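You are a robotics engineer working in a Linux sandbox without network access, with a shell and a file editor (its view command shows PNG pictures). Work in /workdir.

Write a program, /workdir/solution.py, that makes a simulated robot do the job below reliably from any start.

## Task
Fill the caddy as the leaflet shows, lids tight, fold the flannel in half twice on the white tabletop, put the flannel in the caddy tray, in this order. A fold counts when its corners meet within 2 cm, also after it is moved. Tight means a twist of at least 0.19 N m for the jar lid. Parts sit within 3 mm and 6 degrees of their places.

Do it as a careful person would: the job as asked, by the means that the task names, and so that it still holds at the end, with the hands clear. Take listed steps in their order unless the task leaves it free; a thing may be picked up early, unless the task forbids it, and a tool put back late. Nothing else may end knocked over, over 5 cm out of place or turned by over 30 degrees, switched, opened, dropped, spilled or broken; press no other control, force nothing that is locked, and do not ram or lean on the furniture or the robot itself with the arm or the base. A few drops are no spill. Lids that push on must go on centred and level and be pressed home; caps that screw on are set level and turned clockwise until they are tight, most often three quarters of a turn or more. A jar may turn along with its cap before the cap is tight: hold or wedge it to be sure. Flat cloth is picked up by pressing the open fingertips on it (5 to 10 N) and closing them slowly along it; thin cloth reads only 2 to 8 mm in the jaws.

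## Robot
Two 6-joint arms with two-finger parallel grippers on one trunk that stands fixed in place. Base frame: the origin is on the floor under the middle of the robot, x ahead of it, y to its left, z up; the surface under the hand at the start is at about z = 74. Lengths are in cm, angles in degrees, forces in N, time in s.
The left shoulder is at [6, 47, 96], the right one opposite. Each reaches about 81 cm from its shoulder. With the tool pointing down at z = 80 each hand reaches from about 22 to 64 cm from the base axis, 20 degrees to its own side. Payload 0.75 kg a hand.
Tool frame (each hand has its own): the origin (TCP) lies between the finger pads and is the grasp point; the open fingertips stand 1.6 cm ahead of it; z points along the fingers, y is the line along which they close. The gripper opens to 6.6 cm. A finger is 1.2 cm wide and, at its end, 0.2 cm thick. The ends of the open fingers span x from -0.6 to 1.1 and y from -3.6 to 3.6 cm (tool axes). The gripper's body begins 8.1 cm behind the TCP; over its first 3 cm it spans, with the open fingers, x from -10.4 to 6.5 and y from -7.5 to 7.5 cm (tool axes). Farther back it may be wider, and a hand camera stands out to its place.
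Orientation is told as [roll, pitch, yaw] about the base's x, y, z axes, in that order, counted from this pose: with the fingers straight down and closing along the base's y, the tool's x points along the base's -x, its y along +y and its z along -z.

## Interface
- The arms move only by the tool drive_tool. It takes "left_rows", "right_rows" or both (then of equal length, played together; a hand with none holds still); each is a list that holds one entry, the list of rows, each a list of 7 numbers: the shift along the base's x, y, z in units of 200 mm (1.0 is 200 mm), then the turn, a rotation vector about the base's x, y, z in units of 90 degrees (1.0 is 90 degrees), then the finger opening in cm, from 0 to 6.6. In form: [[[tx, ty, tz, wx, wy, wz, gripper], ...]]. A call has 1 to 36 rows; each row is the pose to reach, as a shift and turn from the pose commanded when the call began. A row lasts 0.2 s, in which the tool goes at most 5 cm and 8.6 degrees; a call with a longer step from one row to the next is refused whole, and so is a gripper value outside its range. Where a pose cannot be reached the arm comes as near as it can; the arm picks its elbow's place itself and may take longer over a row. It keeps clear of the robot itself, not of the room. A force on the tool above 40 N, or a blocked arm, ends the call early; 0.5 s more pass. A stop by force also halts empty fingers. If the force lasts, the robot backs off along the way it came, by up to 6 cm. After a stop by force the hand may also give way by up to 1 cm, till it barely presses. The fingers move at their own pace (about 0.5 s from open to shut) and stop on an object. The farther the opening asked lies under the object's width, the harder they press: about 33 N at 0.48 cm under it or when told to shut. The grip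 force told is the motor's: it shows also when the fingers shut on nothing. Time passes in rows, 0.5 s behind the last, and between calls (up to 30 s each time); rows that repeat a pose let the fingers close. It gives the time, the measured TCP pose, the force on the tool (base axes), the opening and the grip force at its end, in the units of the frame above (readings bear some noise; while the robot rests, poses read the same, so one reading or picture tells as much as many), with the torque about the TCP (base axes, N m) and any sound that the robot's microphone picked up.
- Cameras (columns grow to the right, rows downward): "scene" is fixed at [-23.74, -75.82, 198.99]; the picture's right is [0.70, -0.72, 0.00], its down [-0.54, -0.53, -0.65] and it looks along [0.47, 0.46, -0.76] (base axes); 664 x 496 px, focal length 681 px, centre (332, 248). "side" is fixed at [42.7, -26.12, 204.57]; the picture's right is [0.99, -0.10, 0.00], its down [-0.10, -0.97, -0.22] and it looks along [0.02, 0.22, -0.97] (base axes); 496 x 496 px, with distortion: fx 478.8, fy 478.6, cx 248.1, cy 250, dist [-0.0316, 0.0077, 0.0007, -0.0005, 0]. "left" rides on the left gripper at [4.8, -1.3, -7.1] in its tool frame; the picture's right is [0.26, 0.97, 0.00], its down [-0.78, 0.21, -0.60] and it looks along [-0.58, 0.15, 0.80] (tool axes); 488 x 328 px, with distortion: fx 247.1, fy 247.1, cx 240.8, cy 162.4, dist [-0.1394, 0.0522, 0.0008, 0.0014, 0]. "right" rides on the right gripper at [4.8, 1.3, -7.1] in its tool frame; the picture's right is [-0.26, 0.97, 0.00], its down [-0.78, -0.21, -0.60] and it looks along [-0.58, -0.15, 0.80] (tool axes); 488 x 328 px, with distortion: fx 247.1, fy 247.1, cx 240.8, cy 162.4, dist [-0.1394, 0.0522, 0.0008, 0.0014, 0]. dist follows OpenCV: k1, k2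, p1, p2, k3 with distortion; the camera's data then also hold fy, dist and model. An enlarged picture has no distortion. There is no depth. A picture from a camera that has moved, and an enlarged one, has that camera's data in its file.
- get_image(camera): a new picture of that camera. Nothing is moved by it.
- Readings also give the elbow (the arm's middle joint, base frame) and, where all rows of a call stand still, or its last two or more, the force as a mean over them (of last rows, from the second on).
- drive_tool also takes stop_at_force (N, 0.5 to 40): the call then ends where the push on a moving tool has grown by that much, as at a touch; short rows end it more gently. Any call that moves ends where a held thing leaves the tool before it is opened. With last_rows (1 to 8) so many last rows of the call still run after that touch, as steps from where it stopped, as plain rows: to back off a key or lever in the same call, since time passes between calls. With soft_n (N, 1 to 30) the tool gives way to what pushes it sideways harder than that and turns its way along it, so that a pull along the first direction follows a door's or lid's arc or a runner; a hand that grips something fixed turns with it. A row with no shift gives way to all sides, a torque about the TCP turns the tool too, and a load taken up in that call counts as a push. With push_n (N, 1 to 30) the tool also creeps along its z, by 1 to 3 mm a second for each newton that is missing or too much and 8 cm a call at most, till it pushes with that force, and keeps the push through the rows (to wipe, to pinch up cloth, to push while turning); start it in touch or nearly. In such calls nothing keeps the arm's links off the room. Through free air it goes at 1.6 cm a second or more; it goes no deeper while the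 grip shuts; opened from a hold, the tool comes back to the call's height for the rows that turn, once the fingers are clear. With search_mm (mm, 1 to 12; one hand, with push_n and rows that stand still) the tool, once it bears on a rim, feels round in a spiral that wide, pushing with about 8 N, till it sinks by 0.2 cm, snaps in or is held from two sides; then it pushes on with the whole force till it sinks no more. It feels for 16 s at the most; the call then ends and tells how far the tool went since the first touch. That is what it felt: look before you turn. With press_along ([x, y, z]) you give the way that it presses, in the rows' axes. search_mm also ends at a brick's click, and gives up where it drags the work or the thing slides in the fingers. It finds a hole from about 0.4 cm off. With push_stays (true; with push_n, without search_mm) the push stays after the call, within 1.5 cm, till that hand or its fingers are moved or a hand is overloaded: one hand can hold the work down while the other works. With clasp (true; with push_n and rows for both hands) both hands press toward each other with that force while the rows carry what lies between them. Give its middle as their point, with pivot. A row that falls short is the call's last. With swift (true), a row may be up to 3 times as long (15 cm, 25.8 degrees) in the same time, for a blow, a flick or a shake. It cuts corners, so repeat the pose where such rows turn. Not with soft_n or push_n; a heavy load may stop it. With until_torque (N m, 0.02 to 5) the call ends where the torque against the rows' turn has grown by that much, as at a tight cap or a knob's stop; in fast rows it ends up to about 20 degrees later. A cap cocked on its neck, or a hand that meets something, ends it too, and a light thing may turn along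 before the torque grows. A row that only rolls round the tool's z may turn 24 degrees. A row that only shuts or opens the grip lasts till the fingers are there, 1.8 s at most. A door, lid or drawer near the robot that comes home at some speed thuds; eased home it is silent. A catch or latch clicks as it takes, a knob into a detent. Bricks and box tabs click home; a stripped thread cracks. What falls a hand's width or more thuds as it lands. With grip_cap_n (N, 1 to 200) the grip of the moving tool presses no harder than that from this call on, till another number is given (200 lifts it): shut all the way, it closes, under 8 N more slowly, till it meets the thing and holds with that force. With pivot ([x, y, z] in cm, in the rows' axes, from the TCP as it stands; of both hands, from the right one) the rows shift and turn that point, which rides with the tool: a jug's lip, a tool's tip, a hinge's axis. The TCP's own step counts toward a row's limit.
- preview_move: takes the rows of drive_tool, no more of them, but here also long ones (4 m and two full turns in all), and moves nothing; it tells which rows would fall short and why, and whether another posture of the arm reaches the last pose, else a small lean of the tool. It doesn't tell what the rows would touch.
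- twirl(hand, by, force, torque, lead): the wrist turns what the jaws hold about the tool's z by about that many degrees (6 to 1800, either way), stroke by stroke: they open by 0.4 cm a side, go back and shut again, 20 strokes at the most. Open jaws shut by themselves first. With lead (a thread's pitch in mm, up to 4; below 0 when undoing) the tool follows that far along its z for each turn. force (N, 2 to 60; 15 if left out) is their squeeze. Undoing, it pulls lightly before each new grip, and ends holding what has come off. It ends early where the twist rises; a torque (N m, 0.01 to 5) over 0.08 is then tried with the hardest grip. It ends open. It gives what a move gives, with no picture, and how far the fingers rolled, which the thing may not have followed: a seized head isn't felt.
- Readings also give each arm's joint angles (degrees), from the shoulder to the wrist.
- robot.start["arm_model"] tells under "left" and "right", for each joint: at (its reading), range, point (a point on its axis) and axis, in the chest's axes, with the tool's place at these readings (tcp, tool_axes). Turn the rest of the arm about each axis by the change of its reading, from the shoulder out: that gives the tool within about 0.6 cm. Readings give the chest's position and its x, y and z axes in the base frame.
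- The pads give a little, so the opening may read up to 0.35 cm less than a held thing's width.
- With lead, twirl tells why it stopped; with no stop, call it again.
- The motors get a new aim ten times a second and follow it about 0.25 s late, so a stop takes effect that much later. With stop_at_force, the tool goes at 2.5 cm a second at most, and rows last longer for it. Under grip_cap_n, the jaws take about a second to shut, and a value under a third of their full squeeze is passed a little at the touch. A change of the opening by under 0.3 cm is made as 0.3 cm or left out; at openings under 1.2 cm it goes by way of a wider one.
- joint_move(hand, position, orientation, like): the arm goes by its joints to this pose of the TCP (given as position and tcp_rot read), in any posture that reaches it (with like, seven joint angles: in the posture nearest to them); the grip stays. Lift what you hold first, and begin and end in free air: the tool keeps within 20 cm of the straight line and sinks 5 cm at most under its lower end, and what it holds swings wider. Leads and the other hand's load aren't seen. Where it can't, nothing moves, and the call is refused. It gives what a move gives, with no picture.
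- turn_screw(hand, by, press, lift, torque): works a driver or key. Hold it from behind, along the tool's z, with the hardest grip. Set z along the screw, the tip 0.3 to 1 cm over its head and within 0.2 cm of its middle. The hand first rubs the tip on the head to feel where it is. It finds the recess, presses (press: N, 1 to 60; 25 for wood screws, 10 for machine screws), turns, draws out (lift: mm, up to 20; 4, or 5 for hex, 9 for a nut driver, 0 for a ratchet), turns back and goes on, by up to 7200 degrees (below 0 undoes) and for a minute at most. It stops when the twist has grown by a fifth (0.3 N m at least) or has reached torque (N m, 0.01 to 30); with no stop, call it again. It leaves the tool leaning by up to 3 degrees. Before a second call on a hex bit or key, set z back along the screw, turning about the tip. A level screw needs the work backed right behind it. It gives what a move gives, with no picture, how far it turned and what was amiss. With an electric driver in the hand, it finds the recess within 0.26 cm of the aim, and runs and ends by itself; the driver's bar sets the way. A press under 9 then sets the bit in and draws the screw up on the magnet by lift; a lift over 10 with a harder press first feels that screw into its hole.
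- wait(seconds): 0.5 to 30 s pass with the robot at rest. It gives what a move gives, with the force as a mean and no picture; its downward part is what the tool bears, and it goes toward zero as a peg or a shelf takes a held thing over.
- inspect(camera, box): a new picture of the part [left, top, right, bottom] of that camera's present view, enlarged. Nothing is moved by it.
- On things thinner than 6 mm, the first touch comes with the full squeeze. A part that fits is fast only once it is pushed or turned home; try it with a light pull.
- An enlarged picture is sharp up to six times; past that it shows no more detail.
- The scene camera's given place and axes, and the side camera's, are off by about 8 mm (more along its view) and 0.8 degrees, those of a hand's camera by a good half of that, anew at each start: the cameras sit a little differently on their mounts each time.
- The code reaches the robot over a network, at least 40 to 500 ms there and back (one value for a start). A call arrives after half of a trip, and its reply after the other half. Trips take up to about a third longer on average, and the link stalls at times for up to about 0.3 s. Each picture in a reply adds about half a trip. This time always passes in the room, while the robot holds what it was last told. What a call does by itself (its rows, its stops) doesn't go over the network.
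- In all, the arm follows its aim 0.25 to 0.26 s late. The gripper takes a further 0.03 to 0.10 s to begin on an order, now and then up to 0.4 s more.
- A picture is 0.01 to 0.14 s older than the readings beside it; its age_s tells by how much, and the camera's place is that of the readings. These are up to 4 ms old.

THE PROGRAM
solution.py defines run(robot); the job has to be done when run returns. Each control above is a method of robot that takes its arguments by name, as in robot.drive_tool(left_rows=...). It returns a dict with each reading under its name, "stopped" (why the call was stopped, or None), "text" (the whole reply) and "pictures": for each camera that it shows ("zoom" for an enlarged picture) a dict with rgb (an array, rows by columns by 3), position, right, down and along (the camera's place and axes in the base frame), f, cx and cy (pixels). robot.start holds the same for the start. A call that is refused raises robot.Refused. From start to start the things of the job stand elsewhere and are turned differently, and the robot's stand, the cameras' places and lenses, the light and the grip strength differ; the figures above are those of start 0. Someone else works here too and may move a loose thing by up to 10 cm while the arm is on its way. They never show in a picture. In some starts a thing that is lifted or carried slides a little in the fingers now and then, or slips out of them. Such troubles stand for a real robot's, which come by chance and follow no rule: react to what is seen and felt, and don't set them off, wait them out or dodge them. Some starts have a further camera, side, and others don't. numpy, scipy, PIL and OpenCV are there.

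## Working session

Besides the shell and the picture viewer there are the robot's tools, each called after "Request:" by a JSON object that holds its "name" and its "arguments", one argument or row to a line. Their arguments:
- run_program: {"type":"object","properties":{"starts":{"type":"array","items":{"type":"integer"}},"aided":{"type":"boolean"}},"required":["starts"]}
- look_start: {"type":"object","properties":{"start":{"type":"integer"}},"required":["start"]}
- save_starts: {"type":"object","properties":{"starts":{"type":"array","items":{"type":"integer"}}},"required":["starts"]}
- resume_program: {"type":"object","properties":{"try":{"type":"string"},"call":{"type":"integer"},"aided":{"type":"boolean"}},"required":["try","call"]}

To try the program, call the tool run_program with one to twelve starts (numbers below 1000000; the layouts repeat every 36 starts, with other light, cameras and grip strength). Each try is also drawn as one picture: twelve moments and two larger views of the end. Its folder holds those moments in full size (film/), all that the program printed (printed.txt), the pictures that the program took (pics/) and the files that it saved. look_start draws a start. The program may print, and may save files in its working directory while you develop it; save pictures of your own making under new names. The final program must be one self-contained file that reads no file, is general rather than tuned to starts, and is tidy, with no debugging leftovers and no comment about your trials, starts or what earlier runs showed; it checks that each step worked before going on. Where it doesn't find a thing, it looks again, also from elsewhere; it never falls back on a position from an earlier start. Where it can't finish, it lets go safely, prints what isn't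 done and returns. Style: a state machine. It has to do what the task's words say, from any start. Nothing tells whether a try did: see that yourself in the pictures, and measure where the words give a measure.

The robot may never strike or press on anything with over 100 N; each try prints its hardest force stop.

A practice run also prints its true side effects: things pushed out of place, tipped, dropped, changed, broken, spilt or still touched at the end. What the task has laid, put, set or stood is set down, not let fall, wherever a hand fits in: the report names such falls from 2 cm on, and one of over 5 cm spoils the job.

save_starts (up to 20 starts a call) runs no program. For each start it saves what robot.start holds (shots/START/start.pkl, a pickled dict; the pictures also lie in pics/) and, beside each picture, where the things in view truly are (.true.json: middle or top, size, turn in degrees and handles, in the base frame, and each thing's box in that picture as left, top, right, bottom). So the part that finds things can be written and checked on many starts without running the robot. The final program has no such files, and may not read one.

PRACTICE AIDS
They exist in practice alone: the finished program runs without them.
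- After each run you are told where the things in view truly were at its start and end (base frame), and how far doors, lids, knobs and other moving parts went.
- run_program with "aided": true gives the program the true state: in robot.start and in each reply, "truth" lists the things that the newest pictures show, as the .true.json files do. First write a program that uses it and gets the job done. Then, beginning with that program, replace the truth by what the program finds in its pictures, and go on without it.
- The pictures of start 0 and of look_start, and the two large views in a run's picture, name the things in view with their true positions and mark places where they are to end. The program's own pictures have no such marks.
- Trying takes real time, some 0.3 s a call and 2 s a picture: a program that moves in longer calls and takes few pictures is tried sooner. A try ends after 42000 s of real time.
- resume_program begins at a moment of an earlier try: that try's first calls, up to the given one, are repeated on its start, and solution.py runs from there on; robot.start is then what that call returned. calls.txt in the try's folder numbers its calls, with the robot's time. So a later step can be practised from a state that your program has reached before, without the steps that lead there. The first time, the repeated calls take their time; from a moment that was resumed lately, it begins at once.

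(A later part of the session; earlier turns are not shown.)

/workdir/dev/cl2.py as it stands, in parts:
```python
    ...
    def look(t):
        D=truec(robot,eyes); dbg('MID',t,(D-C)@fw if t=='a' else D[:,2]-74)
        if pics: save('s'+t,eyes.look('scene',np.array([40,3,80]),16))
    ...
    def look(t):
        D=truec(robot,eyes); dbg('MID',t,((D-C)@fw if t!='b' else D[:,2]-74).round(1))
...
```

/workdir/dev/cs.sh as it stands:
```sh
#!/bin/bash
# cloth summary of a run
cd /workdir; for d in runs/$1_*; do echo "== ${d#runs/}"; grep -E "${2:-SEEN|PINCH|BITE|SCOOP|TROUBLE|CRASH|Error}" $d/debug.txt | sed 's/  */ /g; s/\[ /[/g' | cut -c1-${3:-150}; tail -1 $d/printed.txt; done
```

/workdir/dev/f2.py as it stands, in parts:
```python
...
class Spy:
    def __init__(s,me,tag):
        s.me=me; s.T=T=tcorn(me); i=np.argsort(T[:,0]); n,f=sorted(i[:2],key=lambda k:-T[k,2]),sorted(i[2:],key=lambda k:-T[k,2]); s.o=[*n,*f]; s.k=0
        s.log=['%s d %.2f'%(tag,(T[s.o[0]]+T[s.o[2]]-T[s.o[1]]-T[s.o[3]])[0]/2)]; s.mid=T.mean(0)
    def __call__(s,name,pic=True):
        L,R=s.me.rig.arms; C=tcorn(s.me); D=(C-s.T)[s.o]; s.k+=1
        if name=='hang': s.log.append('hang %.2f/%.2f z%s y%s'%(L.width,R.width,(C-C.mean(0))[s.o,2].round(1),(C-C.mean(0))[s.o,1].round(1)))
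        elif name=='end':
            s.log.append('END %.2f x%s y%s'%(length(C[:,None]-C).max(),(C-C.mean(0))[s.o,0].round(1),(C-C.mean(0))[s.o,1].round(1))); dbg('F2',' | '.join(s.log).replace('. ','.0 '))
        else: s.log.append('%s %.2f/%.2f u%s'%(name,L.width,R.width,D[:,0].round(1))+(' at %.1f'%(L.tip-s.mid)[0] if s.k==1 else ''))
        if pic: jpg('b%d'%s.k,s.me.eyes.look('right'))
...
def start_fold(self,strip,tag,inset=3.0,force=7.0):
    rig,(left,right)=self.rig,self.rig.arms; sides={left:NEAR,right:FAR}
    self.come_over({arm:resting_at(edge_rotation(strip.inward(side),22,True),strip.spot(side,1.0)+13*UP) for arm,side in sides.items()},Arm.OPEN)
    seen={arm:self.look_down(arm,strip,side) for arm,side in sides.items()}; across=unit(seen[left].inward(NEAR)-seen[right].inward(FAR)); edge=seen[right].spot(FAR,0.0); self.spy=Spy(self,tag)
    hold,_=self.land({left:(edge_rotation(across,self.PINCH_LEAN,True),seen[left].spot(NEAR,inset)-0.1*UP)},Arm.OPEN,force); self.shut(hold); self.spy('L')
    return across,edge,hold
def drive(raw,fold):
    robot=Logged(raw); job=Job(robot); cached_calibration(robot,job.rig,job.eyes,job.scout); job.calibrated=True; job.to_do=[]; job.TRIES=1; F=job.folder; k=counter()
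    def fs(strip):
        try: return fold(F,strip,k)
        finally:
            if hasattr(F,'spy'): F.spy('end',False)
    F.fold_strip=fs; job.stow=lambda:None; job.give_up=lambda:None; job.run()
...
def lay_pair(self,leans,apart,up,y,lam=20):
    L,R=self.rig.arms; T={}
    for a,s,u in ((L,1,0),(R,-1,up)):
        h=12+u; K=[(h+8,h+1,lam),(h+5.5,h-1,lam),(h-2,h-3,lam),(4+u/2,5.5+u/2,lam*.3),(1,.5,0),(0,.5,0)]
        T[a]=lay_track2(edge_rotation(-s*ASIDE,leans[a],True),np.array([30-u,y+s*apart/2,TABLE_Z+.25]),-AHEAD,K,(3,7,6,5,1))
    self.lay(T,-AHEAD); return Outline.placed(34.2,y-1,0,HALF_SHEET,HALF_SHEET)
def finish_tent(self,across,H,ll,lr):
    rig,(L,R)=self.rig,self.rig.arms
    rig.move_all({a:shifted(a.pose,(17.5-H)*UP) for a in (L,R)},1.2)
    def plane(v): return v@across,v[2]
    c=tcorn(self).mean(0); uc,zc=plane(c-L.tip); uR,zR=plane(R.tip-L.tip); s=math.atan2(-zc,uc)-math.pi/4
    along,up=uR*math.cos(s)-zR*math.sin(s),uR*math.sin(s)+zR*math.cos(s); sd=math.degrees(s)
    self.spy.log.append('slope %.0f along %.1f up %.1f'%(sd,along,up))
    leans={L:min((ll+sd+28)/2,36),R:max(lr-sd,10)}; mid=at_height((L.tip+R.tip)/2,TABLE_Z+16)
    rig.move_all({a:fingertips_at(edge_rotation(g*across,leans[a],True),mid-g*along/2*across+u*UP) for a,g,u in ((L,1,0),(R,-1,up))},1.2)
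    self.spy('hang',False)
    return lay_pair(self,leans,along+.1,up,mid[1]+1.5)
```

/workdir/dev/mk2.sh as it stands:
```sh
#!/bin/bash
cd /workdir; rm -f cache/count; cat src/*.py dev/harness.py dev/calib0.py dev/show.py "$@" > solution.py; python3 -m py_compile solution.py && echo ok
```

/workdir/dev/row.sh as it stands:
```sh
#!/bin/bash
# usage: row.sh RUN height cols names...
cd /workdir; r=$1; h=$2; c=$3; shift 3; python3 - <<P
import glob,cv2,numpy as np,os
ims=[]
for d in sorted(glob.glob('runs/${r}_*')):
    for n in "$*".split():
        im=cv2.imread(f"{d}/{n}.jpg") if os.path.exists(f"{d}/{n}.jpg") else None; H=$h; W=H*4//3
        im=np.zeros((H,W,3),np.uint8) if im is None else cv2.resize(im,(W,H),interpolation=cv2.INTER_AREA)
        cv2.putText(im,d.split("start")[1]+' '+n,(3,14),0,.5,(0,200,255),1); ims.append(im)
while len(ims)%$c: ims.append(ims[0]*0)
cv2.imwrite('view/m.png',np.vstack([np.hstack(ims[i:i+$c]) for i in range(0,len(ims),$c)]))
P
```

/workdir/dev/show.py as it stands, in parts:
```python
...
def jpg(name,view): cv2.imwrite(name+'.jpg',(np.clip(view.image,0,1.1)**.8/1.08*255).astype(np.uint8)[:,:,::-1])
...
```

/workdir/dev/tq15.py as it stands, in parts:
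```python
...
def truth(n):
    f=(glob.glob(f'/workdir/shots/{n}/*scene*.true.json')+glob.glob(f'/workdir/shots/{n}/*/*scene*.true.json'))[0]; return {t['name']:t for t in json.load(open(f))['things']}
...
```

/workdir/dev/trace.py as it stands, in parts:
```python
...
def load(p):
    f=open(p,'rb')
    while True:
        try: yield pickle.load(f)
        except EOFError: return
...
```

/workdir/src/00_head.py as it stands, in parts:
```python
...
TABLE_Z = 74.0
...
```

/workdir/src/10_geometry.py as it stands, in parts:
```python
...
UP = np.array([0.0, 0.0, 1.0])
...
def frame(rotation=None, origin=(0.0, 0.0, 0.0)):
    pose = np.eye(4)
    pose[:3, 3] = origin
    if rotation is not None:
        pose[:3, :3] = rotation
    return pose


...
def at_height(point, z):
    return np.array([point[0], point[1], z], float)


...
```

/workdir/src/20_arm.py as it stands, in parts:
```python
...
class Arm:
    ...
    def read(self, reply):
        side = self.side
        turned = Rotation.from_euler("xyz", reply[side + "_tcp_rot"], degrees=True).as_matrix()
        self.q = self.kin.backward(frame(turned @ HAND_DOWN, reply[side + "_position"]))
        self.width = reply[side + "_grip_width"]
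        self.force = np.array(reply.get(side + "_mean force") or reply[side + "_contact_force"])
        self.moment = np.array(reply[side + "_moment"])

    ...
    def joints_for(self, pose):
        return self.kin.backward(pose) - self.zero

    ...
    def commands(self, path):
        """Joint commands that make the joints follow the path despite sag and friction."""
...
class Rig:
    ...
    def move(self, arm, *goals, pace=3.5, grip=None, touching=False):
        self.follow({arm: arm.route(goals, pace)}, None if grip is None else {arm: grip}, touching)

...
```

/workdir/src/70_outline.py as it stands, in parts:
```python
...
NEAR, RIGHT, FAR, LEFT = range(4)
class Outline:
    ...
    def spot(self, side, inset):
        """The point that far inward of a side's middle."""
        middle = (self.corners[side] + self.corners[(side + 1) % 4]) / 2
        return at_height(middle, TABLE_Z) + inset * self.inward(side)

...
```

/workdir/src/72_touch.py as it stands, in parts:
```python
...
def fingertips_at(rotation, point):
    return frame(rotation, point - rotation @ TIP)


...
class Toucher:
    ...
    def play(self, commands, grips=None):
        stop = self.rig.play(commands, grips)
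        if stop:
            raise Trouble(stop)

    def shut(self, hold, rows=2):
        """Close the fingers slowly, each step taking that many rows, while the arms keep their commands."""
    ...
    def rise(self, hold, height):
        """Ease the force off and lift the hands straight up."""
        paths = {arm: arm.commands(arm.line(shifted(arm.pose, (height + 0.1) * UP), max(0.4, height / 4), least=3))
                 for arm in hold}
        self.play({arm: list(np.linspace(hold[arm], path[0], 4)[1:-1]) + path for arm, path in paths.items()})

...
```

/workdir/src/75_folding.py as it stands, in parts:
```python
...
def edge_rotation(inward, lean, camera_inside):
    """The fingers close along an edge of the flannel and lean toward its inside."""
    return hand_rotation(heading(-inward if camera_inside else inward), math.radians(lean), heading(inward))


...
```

View /workdir/view/m.png

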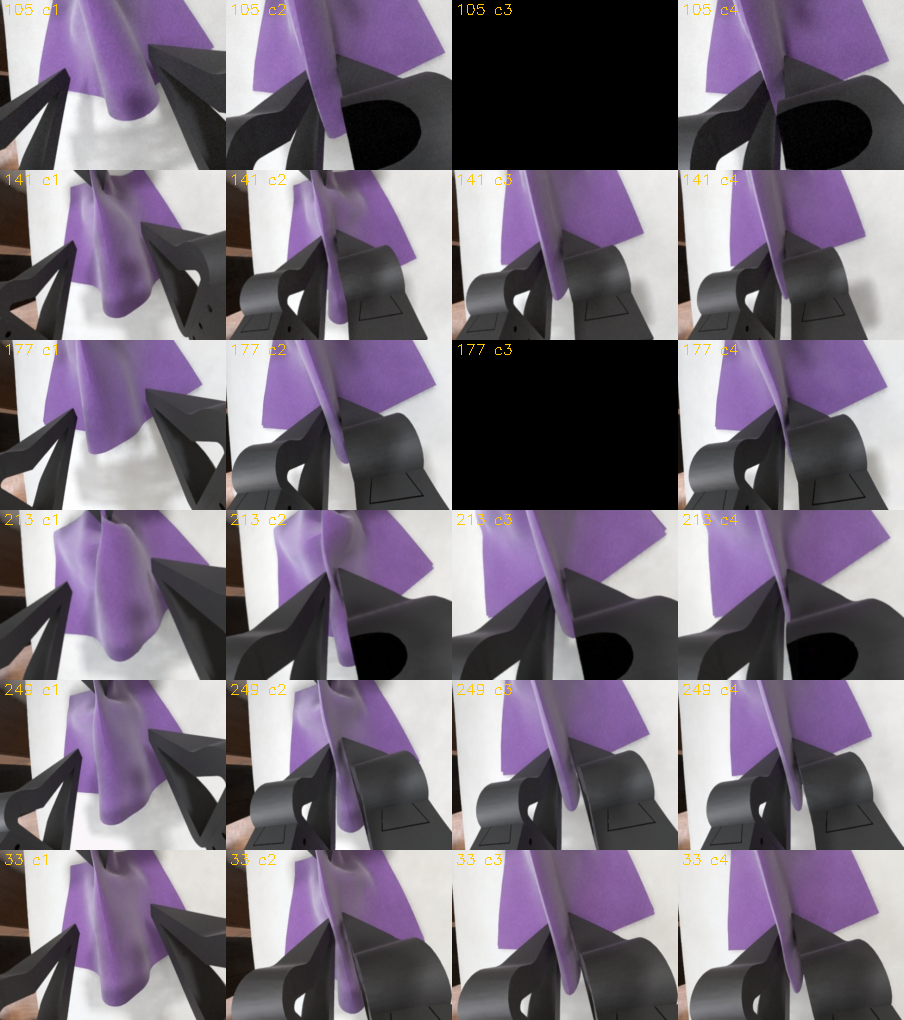

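```bash
cd /workdir
python3 - <<'E'
s=open('/workdir/dev/f2.py').read()
s=s.replace("Arm.OPEN,force); self.shut(hold); self.spy('L')","Arm.OPEN,force); self.spy.centre(seen[left],across); self.shut(hold); self.spy('L')")
s=s.replace("    def __call__(s,name,pic=True):","""    def centre(s,seen,across):
        fw=np.cross(UP,across); mid=2*s.M-s.mid; p=mid+(s.mid-mid)*3/14.85; s.log.append('seen %.2f land %.2f skew %.2f len %.1f'%((seen.spot(NEAR,3.0)-p)@fw,(s.me.rig.left.tip-p)@fw,(mid-s.mid)@fw,seen.sides[NEAR]))
    def __call__(s,name,pic=True):""")
s=s.replace("s.mid=T.mean(0)","s.mid=T.mean(0); s.M=np.array(me.rig.robot.truth['flannel']['middle'])")
s=s.replace("def finish_tent(self,across,H,ll,lr):","def finish_tent(self,across,H,ll,lr,lam=20):").replace("up,mid[1]+1.5)","up,mid[1]+1.5,lam)").replace("(4+u/2,5.5+u/2,lam*.3)","(4+u/2,5.5+u/2,lam*.5)")
open('/workdir/dev/f2.py','w').write(s)
E
cat > dev/exp69.py <<'E'
def tent(self,strip,k):
    rig,(L,R)=self.rig,self.rig.arms; H=7.5; lr=40; tilt=0; lam=(45,58)[k%2]
    K=[(4.8,7.6,6.6),(4.8,7.6,4.2),(4.4,6.1,.9),(7.7,3.6,.9),(7.5,3.1,0)]; N=(3,10,14,3)
    across,edge,hold=start_fold(self,strip,'lam%d'%lam,3.0,7); foot=edge+((L.tip-edge)@across)*across; p=at_height(L.tip,TABLE_Z); ll=28-tilt
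    self.rise(hold,.5); rig.move(L,fingertips_at(edge_rotation(across,ll,True),p+H*UP),pace=.8); self.spy('T',False)
    def at(d,z): return fingertips_at(edge_rotation(-across,lr,True),foot+d*across+z*UP)
    goal=at(*K[0][:2]); rig.move(R,goal@frame(None,-6*UP),pace=1.5); jpg('c1',self.eyes.look('right',L.tip,7)); rig.move(R,goal,pace=.7)
    S=np.vstack([np.linspace(a,b,n+1)[1:] for a,b,n in zip(K,K[1:],N)]+[[K[-1]]*3]); rig.play({R:R.commands([R.joints_for(at(d,z)) for d,z,w in S])},{R:S[:,2]})
    self.spy('b',False); jpg('c2',self.eyes.look('right'))
    return finish_tent(self,across,H,ll,lr,lam)
def main(raw): drive(raw,tent)
E
dev/mk2.sh dev/f2.py dev/exp69.py; grep -n "truth" dev/harness.py | head
```

```text
ok
6:        self.n = 0; self.truth = {}
12:        for t in r.get('truth') or []: self.truth[t['name']] = t
```

Request:
{"name": "run_program", "arguments": {
  "starts": [33,105,141,177,213,249],
  "aided": true
}}

```text
start 33: the program ran to its end; ended at 121 s after 57 calls; force stops 0; side effects: none; picture: runs/089_start33/film.png
truly, at the start (base frame, cm): caddy middle [46.9, -31.0, 75.5], turned 70.0 degrees; soaking jar middle [32.6, 28.0, 76.8], turned -9.0 degrees; ring sieve middle [32.9, 40.0, 76.3], turned 20.0 degrees; silver wash bottle middle [48.6, 54.4, 78.5], turned 135.0 degrees; eye loupe middle [44.2, 34.2, 76.2], turned -122.0 degrees; ring brush middle [26.3, 32.2, 78.5], turned -59.0 degrees; jar lid middle [54.0, 41.6, 74.7], turned 42.0 degrees; bottle cap middle [50.0, 23.3, 75.0], turned -127.0 degrees; flannel middle [47.0, 6.3, 74.2], its own corners [[30.8, 19.1, 74.1], [33.7, -9.3, 74.3], [63.2, -6.6, 74.1], [60.5, 21.9, 74.1]], 97% lying open; white tabletop top [56.2, 7.5, 74.0], turned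 -90.0 degrees; caddy tray top [42.6, -29.5, 74.8], turned 70.0 degrees
truly, at the end (base frame, cm): caddy middle [46.9, -31.0, 75.5], turned 70.0 degrees; soaking jar middle [32.6, 28.0, 76.8], turned -9.0 degrees; ring sieve middle [32.9, 40.0, 76.3], turned 20.0 degrees; silver wash bottle middle [48.6, 54.4, 78.5], turned 135.0 degrees; eye loupe middle [44.2, 34.2, 76.2], turned -122.0 degrees; ring brush middle [26.3, 32.2, 78.5], turned -59.0 degrees; jar lid middle [54.0, 41.6, 74.7], turned 42.0 degrees; bottle cap middle [50.0, 23.3, 75.0], turned -127.0 degrees; flannel middle [39.5, 1.6, 74.2], its own corners [[54.4, -5.2, 74.1], [24.4, -5.3, 74.1], [24.6, -5.7, 74.2], [54.5, -5.7, 74.3]], 49% lying open; white tabletop top [56.2, 7.5, 74.0], turned -90.0 degrees; caddy tray top [42.6, -29.5, 74.8], turned 70.0 degrees; leaflet middle [77.1, -4.9, 87.3], turned -91.0 degrees

start 105: the program ran to its end; ended at 124 s after 59 calls; force stops 0; side effects: none; picture: runs/089_start105/film.png
truly, at the start (base frame, cm): caddy middle [46.9, -31.1, 75.5], turned 70.0 degrees; soaking jar middle [32.6, 27.9, 76.8], turned -9.0 degrees; ring sieve middle [32.9, 40.0, 76.3], turned 20.0 degrees; silver wash bottle middle [48.6, 54.3, 78.5], turned 135.0 degrees; eye loupe middle [44.2, 34.2, 76.2], turned -122.0 degrees; ring brush middle [26.3, 32.2, 78.5], turned -59.0 degrees; jar lid middle [54.0, 41.6, 74.7], turned 42.0 degrees; bottle cap middle [50.0, 23.3, 75.0], turned -127.0 degrees; flannel middle [47.0, 6.3, 74.2], its own corners [[30.8, 19.1, 74.1], [33.6, -9.3, 74.3], [63.2, -6.6, 74.1], [60.5, 21.9, 74.1]], 97% lying open; white tabletop top [56.2, 7.5, 74.0], turned -90.0 degrees; caddy tray top [42.6, -29.5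, 74.8], turned 70.0 degrees
truly, at the end (base frame, cm): caddy middle [46.9, -31.1, 75.5], turned 70.0 degrees; soaking jar middle [32.6, 27.9, 76.8], turned -9.0 degrees; ring sieve middle [32.9, 40.0, 76.3], turned 20.0 degrees; silver wash bottle middle [48.6, 54.3, 78.5], turned 135.0 degrees; eye loupe middle [44.2, 34.2, 76.2], turned -122.0 degrees; ring brush middle [26.3, 32.2, 78.5], turned -59.0 degrees; jar lid middle [54.0, 41.6, 74.7], turned 42.0 degrees; bottle cap middle [50.0, 23.3, 75.0], turned -127.0 degrees; flannel middle [39.5, 1.6, 74.2], its own corners [[54.4, -5.3, 74.1], [24.5, -5.3, 74.1], [24.6, -5.7, 74.2], [54.5, -5.8, 74.3]], 50% lying open; white tabletop top [56.2, 7.5, 74.0], turned -90.0 degrees; caddy tray top [42.6, -29.5, 74.8], turned 70.0 degrees; leaflet middle [77.1, -5.0, 87.3], turned -91.0 degrees

start 141: the program ran to its end; ended at 139 s after 59 calls; force stops 0; side effects: none; picture: runs/089_start141/film.png
truly, at the start (base frame, cm): caddy middle [46.9, -31.1, 75.5], turned 70.0 degrees; soaking jar middle [32.6, 27.9, 76.8], turned -9.0 degrees; ring sieve middle [32.9, 40.0, 76.3], turned 20.0 degrees; silver wash bottle middle [48.6, 54.3, 78.5], turned 135.0 degrees; eye loupe middle [44.2, 34.2, 76.2], turned -122.0 degrees; ring brush middle [26.3, 32.2, 78.5], turned -59.0 degrees; jar lid middle [54.0, 41.6, 74.7], turned 42.0 degrees; bottle cap middle [50.0, 23.3, 75.0], turned -127.0 degrees; flannel middle [47.0, 6.3, 74.2], its own corners [[30.8, 19.1, 74.1], [33.6, -9.3, 74.3], [63.2, -6.6, 74.1], [60.5, 21.9, 74.1]], 97% lying open; white tabletop top [56.2, 7.5, 74.0], turned -90.0 degrees; caddy tray top [42.6, -29.5, 74.8], turned 70.0 degrees
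truly, at the end (base frame, cm): caddy middle [46.9, -31.1, 75.5], turned 70.0 degrees; soaking jar middle [32.6, 27.9, 76.8], turned -9.0 degrees; ring sieve middle [32.9, 40.0, 76.3], turned 20.0 degrees; silver wash bottle middle [48.6, 54.3, 78.5], turned 135.0 degrees; eye loupe middle [44.2, 34.2, 76.2], turned -122.0 degrees; ring brush middle [26.3, 32.2, 78.5], turned -59.0 degrees; jar lid middle [54.0, 41.6, 74.7], turned 42.0 degrees; bottle cap middle [50.0, 23.3, 75.0], turned -127.0 degrees; flannel middle [39.7, 1.5, 74.2], its own corners [[54.6, -5.3, 74.1], [24.7, -5.5, 74.1], [24.9, -5.8, 74.2], [54.7, -5.7, 74.3]], 50% lying open; white tabletop top [56.2, 7.5, 74.0], turned -90.0 degrees; caddy tray top [42.6, -29.5, 74.8], turned 70.0 degrees; leaflet middle [77.1, -5.0, 87.3], turned -91.0 degrees

start 177: the program ran to its end; ended at 139 s after 73 calls; force stops 0; side effects: none; picture: runs/089_start177/film.png
truly, at the start (base frame, cm): caddy middle [46.9, -31.1, 75.5], turned 70.0 degrees; soaking jar middle [32.6, 27.9, 76.8], turned -9.0 degrees; ring sieve middle [32.9, 40.0, 76.3], turned 20.0 degrees; silver wash bottle middle [48.6, 54.3, 78.5], turned 135.0 degrees; eye loupe middle [44.2, 34.2, 76.2], turned -122.0 degrees; ring brush middle [26.3, 32.2, 78.5], turned -59.0 degrees; jar lid middle [54.0, 41.6, 74.7], turned 42.0 degrees; bottle cap middle [50.0, 23.3, 75.0], turned -127.0 degrees; flannel middle [47.0, 6.3, 74.2], its own corners [[30.8, 19.1, 74.1], [33.6, -9.3, 74.3], [63.2, -6.6, 74.1], [60.5, 21.9, 74.1]], 97% lying open; white tabletop top [56.2, 7.5, 74.0], turned -90.0 degrees; caddy tray top [42.6, -29.5, 74.8], turned 70.0 degrees
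truly, at the end (base frame, cm): caddy middle [46.9, -31.1, 75.5], turned 70.0 degrees; soaking jar middle [32.6, 27.9, 76.8], turned -9.0 degrees; ring sieve middle [32.9, 40.0, 76.3], turned 20.0 degrees; silver wash bottle middle [48.6, 54.3, 78.5], turned 135.0 degrees; eye loupe middle [44.2, 34.2, 76.2], turned -122.0 degrees; ring brush middle [26.3, 32.2, 78.5], turned -59.0 degrees; bottle cap middle [50.0, 23.3, 75.0], turned -127.0 degrees; flannel middle [39.5, 1.9, 74.2], its own corners [[54.3, -5.2, 74.1], [24.4, -4.9, 74.1], [24.6, -5.3, 74.2], [54.5, -5.6, 74.2]], 52% lying open; white tabletop top [56.2, 7.5, 74.0], turned -90.0 degrees; caddy tray top [42.6, -29.5, 74.8], turned 70.0 degrees; leaflet middle [77.1, -5.0, 87.3], turned -91.0 degrees

start 213: the program ran to its end; ended at 150 s after 76 calls; force stops 0; side effects: none; picture: runs/089_start213/film.png
truly, at the start (base frame, cm): caddy middle [46.9, -31.0, 75.5], turned 70.0 degrees; soaking jar middle [32.6, 28.0, 76.8], turned -9.0 degrees; ring sieve middle [32.9, 40.0, 76.3], turned 20.0 degrees; silver wash bottle middle [48.6, 54.4, 78.5], turned 135.0 degrees; eye loupe middle [44.2, 34.2, 76.2], turned -122.0 degrees; ring brush middle [26.3, 32.2, 78.5], turned -59.0 degrees; jar lid middle [54.0, 41.6, 74.7], turned 42.0 degrees; bottle cap middle [50.0, 23.3, 75.0], turned -127.0 degrees; flannel middle [47.0, 6.3, 74.2], its own corners [[30.8, 19.1, 74.1], [33.7, -9.3, 74.3], [63.2, -6.6, 74.1], [60.5, 21.9, 74.1]], 97% lying open; white tabletop top [56.2, 7.5, 74.0], turned -90.0 degrees; caddy tray top [42.6, -29.5, 74.8], turned 70.0 degrees
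truly, at the end (base frame, cm): caddy middle [46.9, -31.0, 75.5], turned 70.0 degrees; soaking jar middle [32.6, 28.0, 76.8], turned -9.0 degrees; ring sieve middle [32.9, 40.0, 76.3], turned 20.0 degrees; silver wash bottle middle [48.6, 54.4, 78.5], turned 135.0 degrees; eye loupe middle [44.2, 34.2, 76.2], turned -122.0 degrees; ring brush middle [26.3, 32.2, 78.5], turned -59.0 degrees; jar lid middle [54.0, 41.6, 74.7], turned 42.0 degrees; bottle cap middle [50.0, 23.3, 75.0], turned -127.0 degrees; flannel middle [39.4, 1.5, 74.2], its own corners [[54.4, -4.9, 74.1], [24.6, -5.9, 74.1], [24.9, -6.3, 74.2], [54.6, -5.3, 74.2]], 52% lying open; white tabletop top [56.2, 7.5, 74.0], turned -90.0 degrees; caddy tray top [42.6, -29.5, 74.8], turned 70.0 degrees; leaflet middle [77.1, -4.9, 87.3], turned -91.0 degrees

start 249: the program ran to its end; ended at 152 s after 85 calls; force stops 0; side effects: none; picture: runs/089_start249/film.png
truly, at the start (base frame, cm): caddy middle [46.9, -31.0, 75.5], turned 70.0 degrees; soaking jar middle [32.6, 28.0, 76.8], turned -9.0 degrees; ring sieve middle [32.9, 40.0, 76.3], turned 20.0 degrees; silver wash bottle middle [48.6, 54.4, 78.5], turned 135.0 degrees; eye loupe middle [44.2, 34.2, 76.2], turned -122.0 degrees; ring brush middle [26.3, 32.2, 78.5], turned -59.0 degrees; jar lid middle [54.0, 41.6, 74.7], turned 42.0 degrees; bottle cap middle [50.0, 23.3, 75.0], turned -127.0 degrees; flannel middle [47.0, 6.3, 74.2], its own corners [[30.8, 19.1, 74.1], [33.7, -9.3, 74.3], [63.2, -6.6, 74.1], [60.5, 21.9, 74.1]], 97% lying open; white tabletop top [56.2, 7.5, 74.0], turned -90.0 degrees; caddy tray top [42.6, -29.5, 74.8], turned 70.0 degrees
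truly, at the end (base frame, cm): caddy middle [46.9, -31.0, 75.5], turned 70.0 degrees; soaking jar middle [32.6, 28.0, 76.8], turned -9.0 degrees; ring sieve middle [32.9, 40.0, 76.3], turned 20.0 degrees; silver wash bottle middle [48.6, 54.4, 78.5], turned 135.0 degrees; eye loupe middle [44.2, 34.2, 76.2], turned -122.0 degrees; ring brush middle [26.3, 32.2, 78.5], turned -59.0 degrees; jar lid middle [54.0, 41.6, 74.7], turned 42.0 degrees; bottle cap middle [50.0, 23.3, 75.0], turned -127.0 degrees; flannel middle [39.9, 2.0, 74.2], its own corners [[54.8, -4.6, 74.1], [25.0, -4.9, 74.1], [25.3, -5.6, 74.2], [55.1, -5.0, 74.2]], 51% lying open; white tabletop top [56.2, 7.5, 74.0], turned -90.0 degrees; caddy tray top [42.6, -29.5, 74.8], turned 70.0 degrees; leaflet middle [77.1, -4.9, 87.3], turned -91.0 degrees
```

```bash
cd /workdir && dev/cs.sh 089 'F2|TROUBLE|CRASH' 460; dev/row.sh 089 190 4 c1 c2
```

```text
== 089_start105
CRASH arm,side in sides.items()}; across=unit(seen[left].inward(NEAR)-seen[right].inward(FAR)); edge=seen[right].spot(FAR,0.0); self.spy=Spy(self,tag)
== 089_start141
CRASH arm,side in sides.items()}; across=unit(seen[left].inward(NEAR)-seen[right].inward(FAR)); edge=seen[right].spot(FAR,0.0); self.spy=Spy(self,tag)
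== 089_start177
CRASH arm,side in sides.items()}; across=unit(seen[left].inward(NEAR)-seen[right].inward(FAR)); edge=seen[right].spot(FAR,0.0); self.spy=Spy(self,tag)
== 089_start213
CRASH arm,side in sides.items()}; across=unit(seen[left].inward(NEAR)-seen[right].inward(FAR)); edge=seen[right].spot(FAR,0.0); self.spy=Spy(self,tag)
== 089_start249
CRASH arm,side in sides.items()}; across=unit(seen[left].inward(NEAR)-seen[right].inward(FAR)); edge=seen[right].spot(FAR,0.0); self.spy=Spy(self,tag)
== 089_start33
CRASH arm,side in sides.items()}; across=unit(seen[left].inward(NEAR)-seen[right].inward(FAR)); edge=seen[right].spot(FAR,0.0); self.spy=Spy(self,tag)
```

View /workdir/view/m.png

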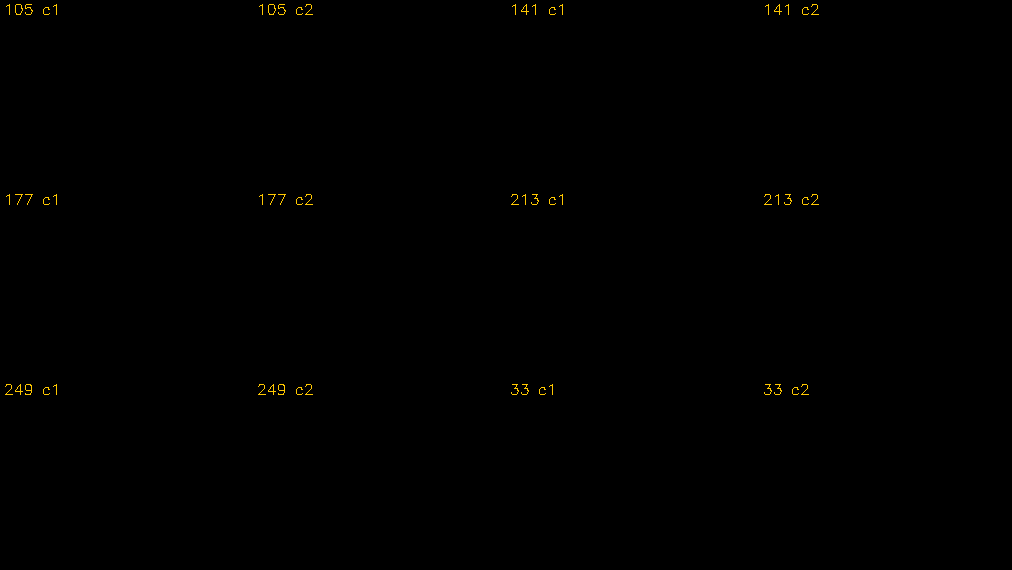

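```bash
cd /workdir && tail -8 runs/089_start33/debug.txt | cut -c1-250; cat dev/harness.py; python3 -c "
import json;d=json.load(open('shots/33/pics/000_scene.true.json')) if __import__('os').path.exists('shots/33/pics/000_scene.true.json') else None
import glob;print(glob.glob('shots/33/*')[:8])
f=glob.glob('shots/33/**/*scene*.true.json',recursive=True)[0]; d=json.load(open(f)); d=d if isinstance(d,list) else d.get('things',d); print([t for t in d if t['name']=='flannel'])"
```

```text
DOWN right [0.06 1.   0.94 0.5 ] [0.83 0.4  0.38 0.62]
CRASH arm,side in sides.items()}; across=unit(seen[left].inward(NEAR)-seen[right].inward(FAR)); edge=seen[right].spot(FAR,0.0); self.spy=Spy(self,tag)
                                                                                                                                                                                    ~~~^^^^^^^^^^
  File "solution.py", line 2289, in __init__
    s.log=['%s d %.2f'%(tag,(T[s.o[0]]+T[s.o[2]]-T[s.o[1]]-T[s.o[3]])[0]/2)]; s.mid=T.mean(0); s.M=np.array(me.rig.robot.truth['flannel']['middle'])
                                                                                                            ~~~~~~~~~~~~~~~~~~~~~~~~~~~~~^^^^^^^^^^
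KeyError: 'middle'

# ---- development harness (never part of the final program) ----
import pickle as _pk, time as _tm, os as _os
class Logged:
    def __init__(self, robot):
        self._r = robot; self.start = robot.start; self.Refused = robot.Refused
        self.n = 0; self.truth = {}
        self._f = open('log.pkl', 'wb')
        self._put('start', {}, robot.start)
    def _put(self, name, kw, r):
        d = {k: v for k, v in r.items() if k != 'pictures'}
        d['pictures'] = {c: {k: v for k, v in p.items() if k != 'rgb'} for c, p in r.get('pictures', {}).items()}
        for t in r.get('truth') or []: self.truth[t['name']] = t
        _pk.dump((self.n, name, kw, d), self._f); self._f.flush()
    def __getattr__(self, name):
        fn = getattr(self._r, name)
        def call(**kw):
            self.n += 1
            try: r = fn(**kw)
            except self.Refused as e:
                self._put(name, kw, {'refused': str(e)}); raise
            self._put(name, kw, r)
            return r
        return call
_dbg = open('debug.txt', 'w')
def dbg(*a):
    with np.printoptions(precision=2, suppress=True, linewidth=200):
        print(*[round(float(x), 2) if isinstance(x, (float, np.floating)) else x for x in a], file=_dbg, flush=True)

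def run(robot):
    import traceback
    try: main(robot)
    except Exception: dbg('CRASH',traceback.format_exc()[-700:])
['shots/33/start.pkl', 'shots/33/pics']
[{'name': 'flannel', 'centre': [47.0, 6.3, 74.2], 'corners': [[63.2, -6.6, 74.1], [60.5, 21.9, 74.1], [30.8, 19.1, 74.1], [33.7, -9.3, 74.3]], 'top_z': 75.8, 'own_corners': [[30.8, 19.1, 74.1], [33.7, -9.3, 74.3], [63.2, -6.6, 74.1], [60.5, 21.9, 74.1]], 'lies_open': 0.97, 'box': [273, 136, 419, 224]}]
```

```bash
cd /workdir && sed -i "s/truth\['flannel'\]\['middle'\]/truth['flannel']['centre']/" dev/f2.py && dev/mk2.sh dev/f2.py dev/exp69.py; python3 -m pyflakes solution.py 2>/dev/null | grep -i undefined | head
```

```text
ok
```

Request:
{"name": "run_program", "arguments": {
  "starts": [33,105,141,177,213,249],
  "aided": true
}}

```text
start 33: the program ran to its end; ended at 178 s after 87 calls; force stops 0; side effects: flannel is still touched; picture: runs/090_start33/film.png
truly, at the start (base frame, cm): caddy middle [46.9, -31.0, 75.5], turned 70.0 degrees; soaking jar middle [32.6, 28.0, 76.8], turned -9.0 degrees; ring sieve middle [32.9, 40.0, 76.3], turned 20.0 degrees; silver wash bottle middle [48.6, 54.4, 78.5], turned 135.0 degrees; eye loupe middle [44.2, 34.2, 76.2], turned -122.0 degrees; ring brush middle [26.3, 32.2, 78.5], turned -59.0 degrees; jar lid middle [54.0, 41.6, 74.7], turned 42.0 degrees; bottle cap middle [50.0, 23.3, 75.0], turned -127.0 degrees; flannel middle [47.0, 6.3, 74.2], its own corners [[30.8, 19.1, 74.1], [33.7, -9.3, 74.3], [63.2, -6.6, 74.1], [60.5, 21.9, 74.1]], 97% lying open; white tabletop top [56.2, 7.5, 74.0], turned -90.0 degrees; caddy tray top [42.6, -29.5, 74.8], turned 70.0 degrees
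truly, at the end (base frame, cm): caddy middle [46.9, -31.0, 75.5], turned 70.0 degrees; soaking jar middle [32.6, 28.0, 76.8], turned -9.0 degrees; ring sieve middle [32.9, 40.0, 76.3], turned 20.0 degrees; silver wash bottle middle [48.6, 54.4, 78.5], turned 135.0 degrees; eye loupe middle [44.2, 34.2, 76.2], turned -122.0 degrees; ring brush middle [26.3, 32.2, 78.5], turned -59.0 degrees; jar lid middle [54.0, 41.6, 74.7], turned 42.0 degrees; bottle cap middle [50.0, 23.3, 75.0], turned -127.0 degrees; flannel middle [48.1, 3.1, 87.0], its own corners [[51.9, 7.3, 83.7], [52.1, 7.3, 83.5], [51.6, 7.6, 86.1], [49.8, 6.0, 83.9]], 9% lying open; white tabletop top [56.2, 7.5, 74.0], turned -90.0 degrees; caddy tray top [42.6, -29.5, 74.8], turned 70.0 degrees; leaflet middle [77.1, -4.9, 87.3], turned -91.0 degrees
fold_twice: the rows must be a list of 1 to 36 entries

start 105: the program ran to its end; ended at 182 s after 89 calls; force stops 0; side effects: flannel is still touched; picture: runs/090_start105/film.png
truly, at the start (base frame, cm): caddy middle [46.9, -31.1, 75.5], turned 70.0 degrees; soaking jar middle [32.6, 27.9, 76.8], turned -9.0 degrees; ring sieve middle [32.9, 40.0, 76.3], turned 20.0 degrees; silver wash bottle middle [48.6, 54.3, 78.5], turned 135.0 degrees; eye loupe middle [44.2, 34.2, 76.2], turned -122.0 degrees; ring brush middle [26.3, 32.2, 78.5], turned -59.0 degrees; jar lid middle [54.0, 41.6, 74.7], turned 42.0 degrees; bottle cap middle [50.0, 23.3, 75.0], turned -127.0 degrees; flannel middle [47.0, 6.3, 74.2], its own corners [[30.8, 19.1, 74.1], [33.6, -9.3, 74.3], [63.2, -6.6, 74.1], [60.5, 21.9, 74.1]], 97% lying open; white tabletop top [56.2, 7.5, 74.0], turned -90.0 degrees; caddy tray top [42.6, -29.5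, 74.8], turned 70.0 degrees
truly, at the end (base frame, cm): caddy middle [46.9, -31.1, 75.5], turned 70.0 degrees; soaking jar middle [32.6, 27.9, 76.8], turned -9.0 degrees; ring sieve middle [32.9, 40.0, 76.3], turned 20.0 degrees; silver wash bottle middle [48.6, 54.3, 78.5], turned 135.0 degrees; eye loupe middle [44.2, 34.2, 76.2], turned -122.0 degrees; ring brush middle [26.3, 32.2, 78.5], turned -59.0 degrees; jar lid middle [54.0, 41.6, 74.7], turned 42.0 degrees; bottle cap middle [50.0, 23.3, 75.0], turned -127.0 degrees; flannel middle [47.6, 3.2, 86.7], its own corners [[49.8, 8.8, 85.2], [49.9, 8.9, 85.4], [50.5, 8.7, 86.7], [49.6, 8.7, 86.2]], 8% lying open; white tabletop top [56.2, 7.5, 74.0], turned -90.0 degrees; caddy tray top [42.6, -29.5, 74.8], turned 70.0 degrees; leaflet middle [77.1, -5.0, 87.3], turned -91.0 degrees
fold_twice: the rows must be a list of 1 to 36 entries

start 141: the program ran to its end; ended at 221 s after 106 calls; force stops 0; side effects: flannel is still touched; picture: runs/090_start141/film.png
truly, at the start (base frame, cm): caddy middle [46.9, -31.1, 75.5], turned 70.0 degrees; soaking jar middle [32.6, 27.9, 76.8], turned -9.0 degrees; ring sieve middle [32.9, 40.0, 76.3], turned 20.0 degrees; silver wash bottle middle [48.6, 54.3, 78.5], turned 135.0 degrees; eye loupe middle [44.2, 34.2, 76.2], turned -122.0 degrees; ring brush middle [26.3, 32.2, 78.5], turned -59.0 degrees; jar lid middle [54.0, 41.6, 74.7], turned 42.0 degrees; bottle cap middle [50.0, 23.3, 75.0], turned -127.0 degrees; flannel middle [47.0, 6.3, 74.2], its own corners [[30.8, 19.1, 74.1], [33.6, -9.3, 74.3], [63.2, -6.6, 74.1], [60.5, 21.9, 74.1]], 97% lying open; white tabletop top [56.2, 7.5, 74.0], turned -90.0 degrees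; caddy tray top [42.6, -29.5, 74.8], turned 70.0 degrees
truly, at the end (base frame, cm): caddy middle [46.9, -31.1, 75.5], turned 70.0 degrees; soaking jar middle [32.6, 27.9, 76.8], turned -9.0 degrees; ring sieve middle [32.9, 40.0, 76.3], turned 20.0 degrees; silver wash bottle middle [48.6, 54.3, 78.5], turned 135.0 degrees; eye loupe middle [44.2, 34.2, 76.2], turned -122.0 degrees; ring brush middle [26.3, 32.2, 78.5], turned -59.0 degrees; jar lid middle [54.0, 41.6, 74.7], turned 42.0 degrees; bottle cap middle [50.0, 23.3, 75.0], turned -127.0 degrees; flannel middle [47.2, 2.6, 86.5], its own corners [[49.1, 7.9, 85.8], [49.5, 8.7, 82.6], [50.0, 8.1, 83.9], [48.9, 8.0, 86.3]], 8% lying open; white tabletop top [56.2, 7.5, 74.0], turned -90.0 degrees; caddy tray top [42.6, -29.5, 74.8], turned 70.0 degrees; leaflet middle [77.1, -5.0, 87.3], turned -91.0 degrees
fold_twice: the rows must be a list of 1 to 36 entries

start 177: the program ran to its end; ended at 195 s after 103 calls; force stops 0; side effects: flannel is still touched; picture: runs/090_start177/film.png
truly, at the start (base frame, cm): caddy middle [46.9, -31.1, 75.5], turned 70.0 degrees; soaking jar middle [32.6, 27.9, 76.8], turned -9.0 degrees; ring sieve middle [32.9, 40.0, 76.3], turned 20.0 degrees; silver wash bottle middle [48.6, 54.3, 78.5], turned 135.0 degrees; eye loupe middle [44.2, 34.2, 76.2], turned -122.0 degrees; ring brush middle [26.3, 32.2, 78.5], turned -59.0 degrees; jar lid middle [54.0, 41.6, 74.7], turned 42.0 degrees; bottle cap middle [50.0, 23.3, 75.0], turned -127.0 degrees; flannel middle [47.0, 6.3, 74.2], its own corners [[30.8, 19.1, 74.1], [33.6, -9.3, 74.3], [63.2, -6.6, 74.1], [60.5, 21.9, 74.1]], 97% lying open; white tabletop top [56.2, 7.5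, 74.0], turned -90.0 degrees; caddy tray top [42.6, -29.5, 74.8], turned 70.0 degrees
truly, at the end (base frame, cm): caddy middle [46.9, -31.1, 75.5], turned 70.0 degrees; soaking jar middle [32.6, 27.9, 76.8], turned -9.0 degrees; ring sieve middle [32.9, 40.0, 76.3], turned 20.0 degrees; silver wash bottle middle [48.6, 54.3, 78.5], turned 135.0 degrees; eye loupe middle [44.2, 34.2, 76.2], turned -122.0 degrees; ring brush middle [26.3, 32.2, 78.5], turned -59.0 degrees; jar lid middle [54.0, 41.6, 74.7], turned 42.0 degrees; bottle cap middle [50.0, 23.3, 75.0], turned -127.0 degrees; flannel middle [50.4, 3.4, 82.1], its own corners [[51.9, -3.0, 75.7], [52.3, -2.4, 74.1], [48.8, -1.2, 74.1], [52.0, -3.3, 77.0]], 11% lying open; white tabletop top [56.2, 7.5, 74.0], turned -90.0 degrees; caddy tray top [42.6, -29.5, 74.8], turned 70.0 degrees; leaflet middle [77.1, -5.0, 87.3], turned -91.0 degrees
fold_twice: a hand is out of reach

start 213: the program ran to its end; ended at 205 s after 102 calls; force stops 0; side effects: flannel is still touched; picture: runs/090_start213/film.png
truly, at the start (base frame, cm): caddy middle [46.9, -31.0, 75.5], turned 70.0 degrees; soaking jar middle [32.6, 28.0, 76.8], turned -9.0 degrees; ring sieve middle [32.9, 40.0, 76.3], turned 20.0 degrees; silver wash bottle middle [48.6, 54.4, 78.5], turned 135.0 degrees; eye loupe middle [44.2, 34.2, 76.2], turned -122.0 degrees; ring brush middle [26.3, 32.2, 78.5], turned -59.0 degrees; jar lid middle [54.0, 41.6, 74.7], turned 42.0 degrees; bottle cap middle [50.0, 23.3, 75.0], turned -127.0 degrees; flannel middle [47.0, 6.3, 74.2], its own corners [[30.8, 19.1, 74.1], [33.7, -9.3, 74.3], [63.2, -6.6, 74.1], [60.5, 21.9, 74.1]], 97% lying open; white tabletop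 top [56.2, 7.5, 74.0], turned -90.0 degrees; caddy tray top [42.6, -29.5, 74.8], turned 70.0 degrees
truly, at the end (base frame, cm): caddy middle [46.9, -31.0, 75.5], turned 70.0 degrees; soaking jar middle [32.6, 28.0, 76.8], turned -9.0 degrees; ring sieve middle [32.9, 40.0, 76.3], turned 20.0 degrees; silver wash bottle middle [48.6, 54.4, 78.5], turned 135.0 degrees; eye loupe middle [44.2, 34.2, 76.2], turned -122.0 degrees; ring brush middle [26.3, 32.2, 78.5], turned -59.0 degrees; jar lid middle [54.0, 41.6, 74.7], turned 42.0 degrees; bottle cap middle [50.0, 23.3, 75.0], turned -127.0 degrees; flannel middle [50.2, 3.3, 83.3], its own corners [[51.2, -3.0, 75.9], [51.0, -3.3, 76.0], [50.4, -4.0, 76.4], [52.1, -3.6, 76.9]], 9% lying open; white tabletop top [56.2, 7.5, 74.0], turned -90.0 degrees; caddy tray top [42.6, -29.5, 74.8], turned 70.0 degrees; leaflet middle [77.1, -4.9, 87.3], turned -91.0 degrees
fold_twice: a hand is out of reach

start 249: the program ran to its end; ended at 225 s after 123 calls; force stops 0; side effects: flannel is still touched; picture: runs/090_start249/film.png
truly, at the start (base frame, cm): caddy middle [46.9, -31.0, 75.5], turned 70.0 degrees; soaking jar middle [32.6, 28.0, 76.8], turned -9.0 degrees; ring sieve middle [32.9, 40.0, 76.3], turned 20.0 degrees; silver wash bottle middle [48.6, 54.4, 78.5], turned 135.0 degrees; eye loupe middle [44.2, 34.2, 76.2], turned -122.0 degrees; ring brush middle [26.3, 32.2, 78.5], turned -59.0 degrees; jar lid middle [54.0, 41.6, 74.7], turned 42.0 degrees; bottle cap middle [50.0, 23.3, 75.0], turned -127.0 degrees; flannel middle [47.0, 6.3, 74.2], its own corners [[30.8, 19.1, 74.1], [33.7, -9.3, 74.3], [63.2, -6.6, 74.1], [60.5, 21.9, 74.1]], 97% lying open; white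 tabletop top [56.2, 7.5, 74.0], turned -90.0 degrees; caddy tray top [42.6, -29.5, 74.8], turned 70.0 degrees
truly, at the end (base frame, cm): caddy middle [46.9, -31.0, 75.5], turned 70.0 degrees; soaking jar middle [32.6, 28.0, 76.8], turned -9.0 degrees; ring sieve middle [32.9, 40.0, 76.3], turned 20.0 degrees; silver wash bottle middle [48.6, 54.4, 78.5], turned 135.0 degrees; eye loupe middle [44.2, 34.2, 76.2], turned -122.0 degrees; ring brush middle [26.3, 32.2, 78.5], turned -59.0 degrees; jar lid middle [54.0, 41.6, 74.7], turned 42.0 degrees; bottle cap middle [50.0, 23.3, 75.0], turned -127.0 degrees; flannel middle [50.0, 4.1, 82.0], its own corners [[51.3, -2.5, 74.6], [50.3, -2.1, 74.1], [48.7, -3.2, 75.1], [52.0, -3.5, 76.3]], 10% lying open; white tabletop top [56.2, 7.5, 74.0], turned -90.0 degrees; caddy tray top [42.6, -29.5, 74.8], turned 70.0 degrees; leaflet middle [77.1, -4.9, 87.3], turned -91.0 degrees
fold_twice: a hand is out of reach
```

```bash
cd /workdir && dev/cs.sh 090 'F2|TROUBLE|CRASH' 460; dev/row.sh 090 190 4 c1 c2
```

```text
== 090_start105
F2 lam58 d 0.25 | seen 0.23 land 0.35 skew 0.05 len 30.7 | L 0.34/6.58 u[0.7 0.9 -0.5 -0.5] at 0.2 | T 0.34/6.58 u[4.3 4.4 -3.7 -3.7] | b 0.34/0.36 u[6.5 6.7 -6.1 -5.8] | slope 25 along 8.1 up -1.6 | hang 0.34/0.36 z[0.5 -0.5 0.4 -0.5] y[-0.5 0.4 -0.3 0.3] | END 1.63 x[0.5 0.0 -0.4 -0.1] y[-0.2 0.2 -0.1 0.1]
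TROUBLE 86 fold_twice the rows must be a list of 1 to 36 entries [(array([45.2 , 5.74, 90.44]), 0.34), (array([45.32, 0.02, 91.03]), 0.36)]
fold_twice: the rows must be a list of 1 to 36 entries
== 090_start141
F2 lam58 d 0.10 | seen 0.41 land 0.42 skew -0.13 len 30.7 | L 0.33/6.60 u[1.0 0.8 -0.5 -0.6] at 0.5 | T 0.33/6.60 u[5.1 4.8 -4.4 -4.7] | b 0.33/0.44 u[6.7 6.2 -8.0 -8.3] | slope 28 along 8.2 up -2.3 | hang 0.33/0.44 z[-0.6 -1.8 1.3 1.0 ] y[0.7 0.9 -0.9 -0.7] | END 3.88 x[0.7 0.1 -0.4 -0.3] y[-0.1 0.4 -0.2 -0.2]
TROUBLE 103 fold_twice the rows must be a list of 1 to 36 entries [(array([44.43, 4.72, 90.55]), 0.33), (array([45.29, 0.31, 90.92]), 0.33)]
fold_twice: the rows must be a list of 1 to 36 entries
== 090_start177
F2 lam45 d 0.15 | seen 0.19 land 0.48 skew -0.03 len 30.8 | L 0.27/6.57 u[0.7 0.7 0.1 0.1] at 0.5 | T 0.27/6.57 u[4.1 4.0 -3.9 -3.6] | b 0.27/0.36 u[4.8 4.7 -6.6 -6.2] | slope 37 along 8.3 up -1.0 | hang 0.27/0.36 z[-1.1 -2.0 2.1 0.9] y[1.2 -0.2 -0.8 -0.1] | END 4.61 x[-2.3 1.2 0.6 0.5] y[1.3 0.1 -0.8 -0.5]
TROUBLE 100 fold_twice a hand is out of reach [(array([49.12, 8.62, 88.36]), 0.27), (array([48.73, -0.59, 87.48]), 0.36)]
fold_twice: a hand is out of reach
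== 090_start213
F2 lam45 d 0.15 | seen 0.25 land 0.40 skew 0.00 len 30.4 | L 0.36/6.60 u[1.0 1.0 -0.6 -0.6] at 0.3 | T 0.36/6.60 u[4.5 4.5 -3.8 -3.8] | b 0.36/0.36 u[6.5 6.5 -6.5 -6.4] | slope 23 along 8.3 up -1.7 | hang 0.36/0.36 z[0.6 -0.2 0.1 -0.5] y[-0.6 0.2 0.1 0.5] | END 1.80 x[-0.8 -0.2 0.9 0.1] y[-0.5 0.2 -0.2 0.4]
TROUBLE 99 fold_twice a hand is out of reach [(array([49.03, 8.62, 89.58]), 0.36), (array([48.78, -0.7 , 87.16]), 0.36)]
fold_twice: a hand is out of reach
== 090_start249
F2 lam45 d 0.10 | seen 0.22 land 0.26 skew -0.21 len 30.5 | L 0.40/6.56 u[0.5 0.6 -0.6 -0.8] at 0.1 | T 0.40/6.56 u[4.2 4.2 -4.4 -4.5] | b 0.40/0.36 u[5.2 5.2 -6.3 -6.0 ] | slope 29 along 8.4 up -1.3 | hang 0.40/0.36 z[0.5 -0.8 0.8 -0.7] y[-0.6 0.7 -0.3 0.4] | END 3.43 x[-1.8 -0.3 1.4 0.7] y[-0.4 0.7 -0.7 0.3]
TROUBLE 120 fold_twice a hand is out of reach [(array([48.34, 9.57, 87.68]), 0.39), (array([48.29, 0.24, 86.46]), 0.36)]
fold_twice: a hand is out of reach
== 090_start33
F2 lam58 d 0.10 | seen 0.25 land 0.45 skew 0.08 len 30.7 | L 0.35/6.59 u[0.7 0.8 -0.3 -0.4] at 0.4 | T 0.35/6.59 u[4.4 4.4 -3.4 -3.5] | b 0.35/0.38 u[5.2 5.1 -5.2 -5.0 ] | slope 29 along 8.1 up -0.6 | hang 0.35/0.38 z[1.1 -1.0 0.6 -0.7] y[-1.1 1.0 -0.4 0.5] | END 3.26 x[0.3 0.8 -1.5 0.6] y[0.5 0.2 -1.0 0.2]
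TROUBLE 84 fold_twice the rows must be a list of 1 to 36 entries [(array([45.76, 6.27, 90.93]), 0.34), (array([44.87, 0.19, 92.18]), 0.36)]
fold_twice: the rows must be a list of 1 to 36 entries
```

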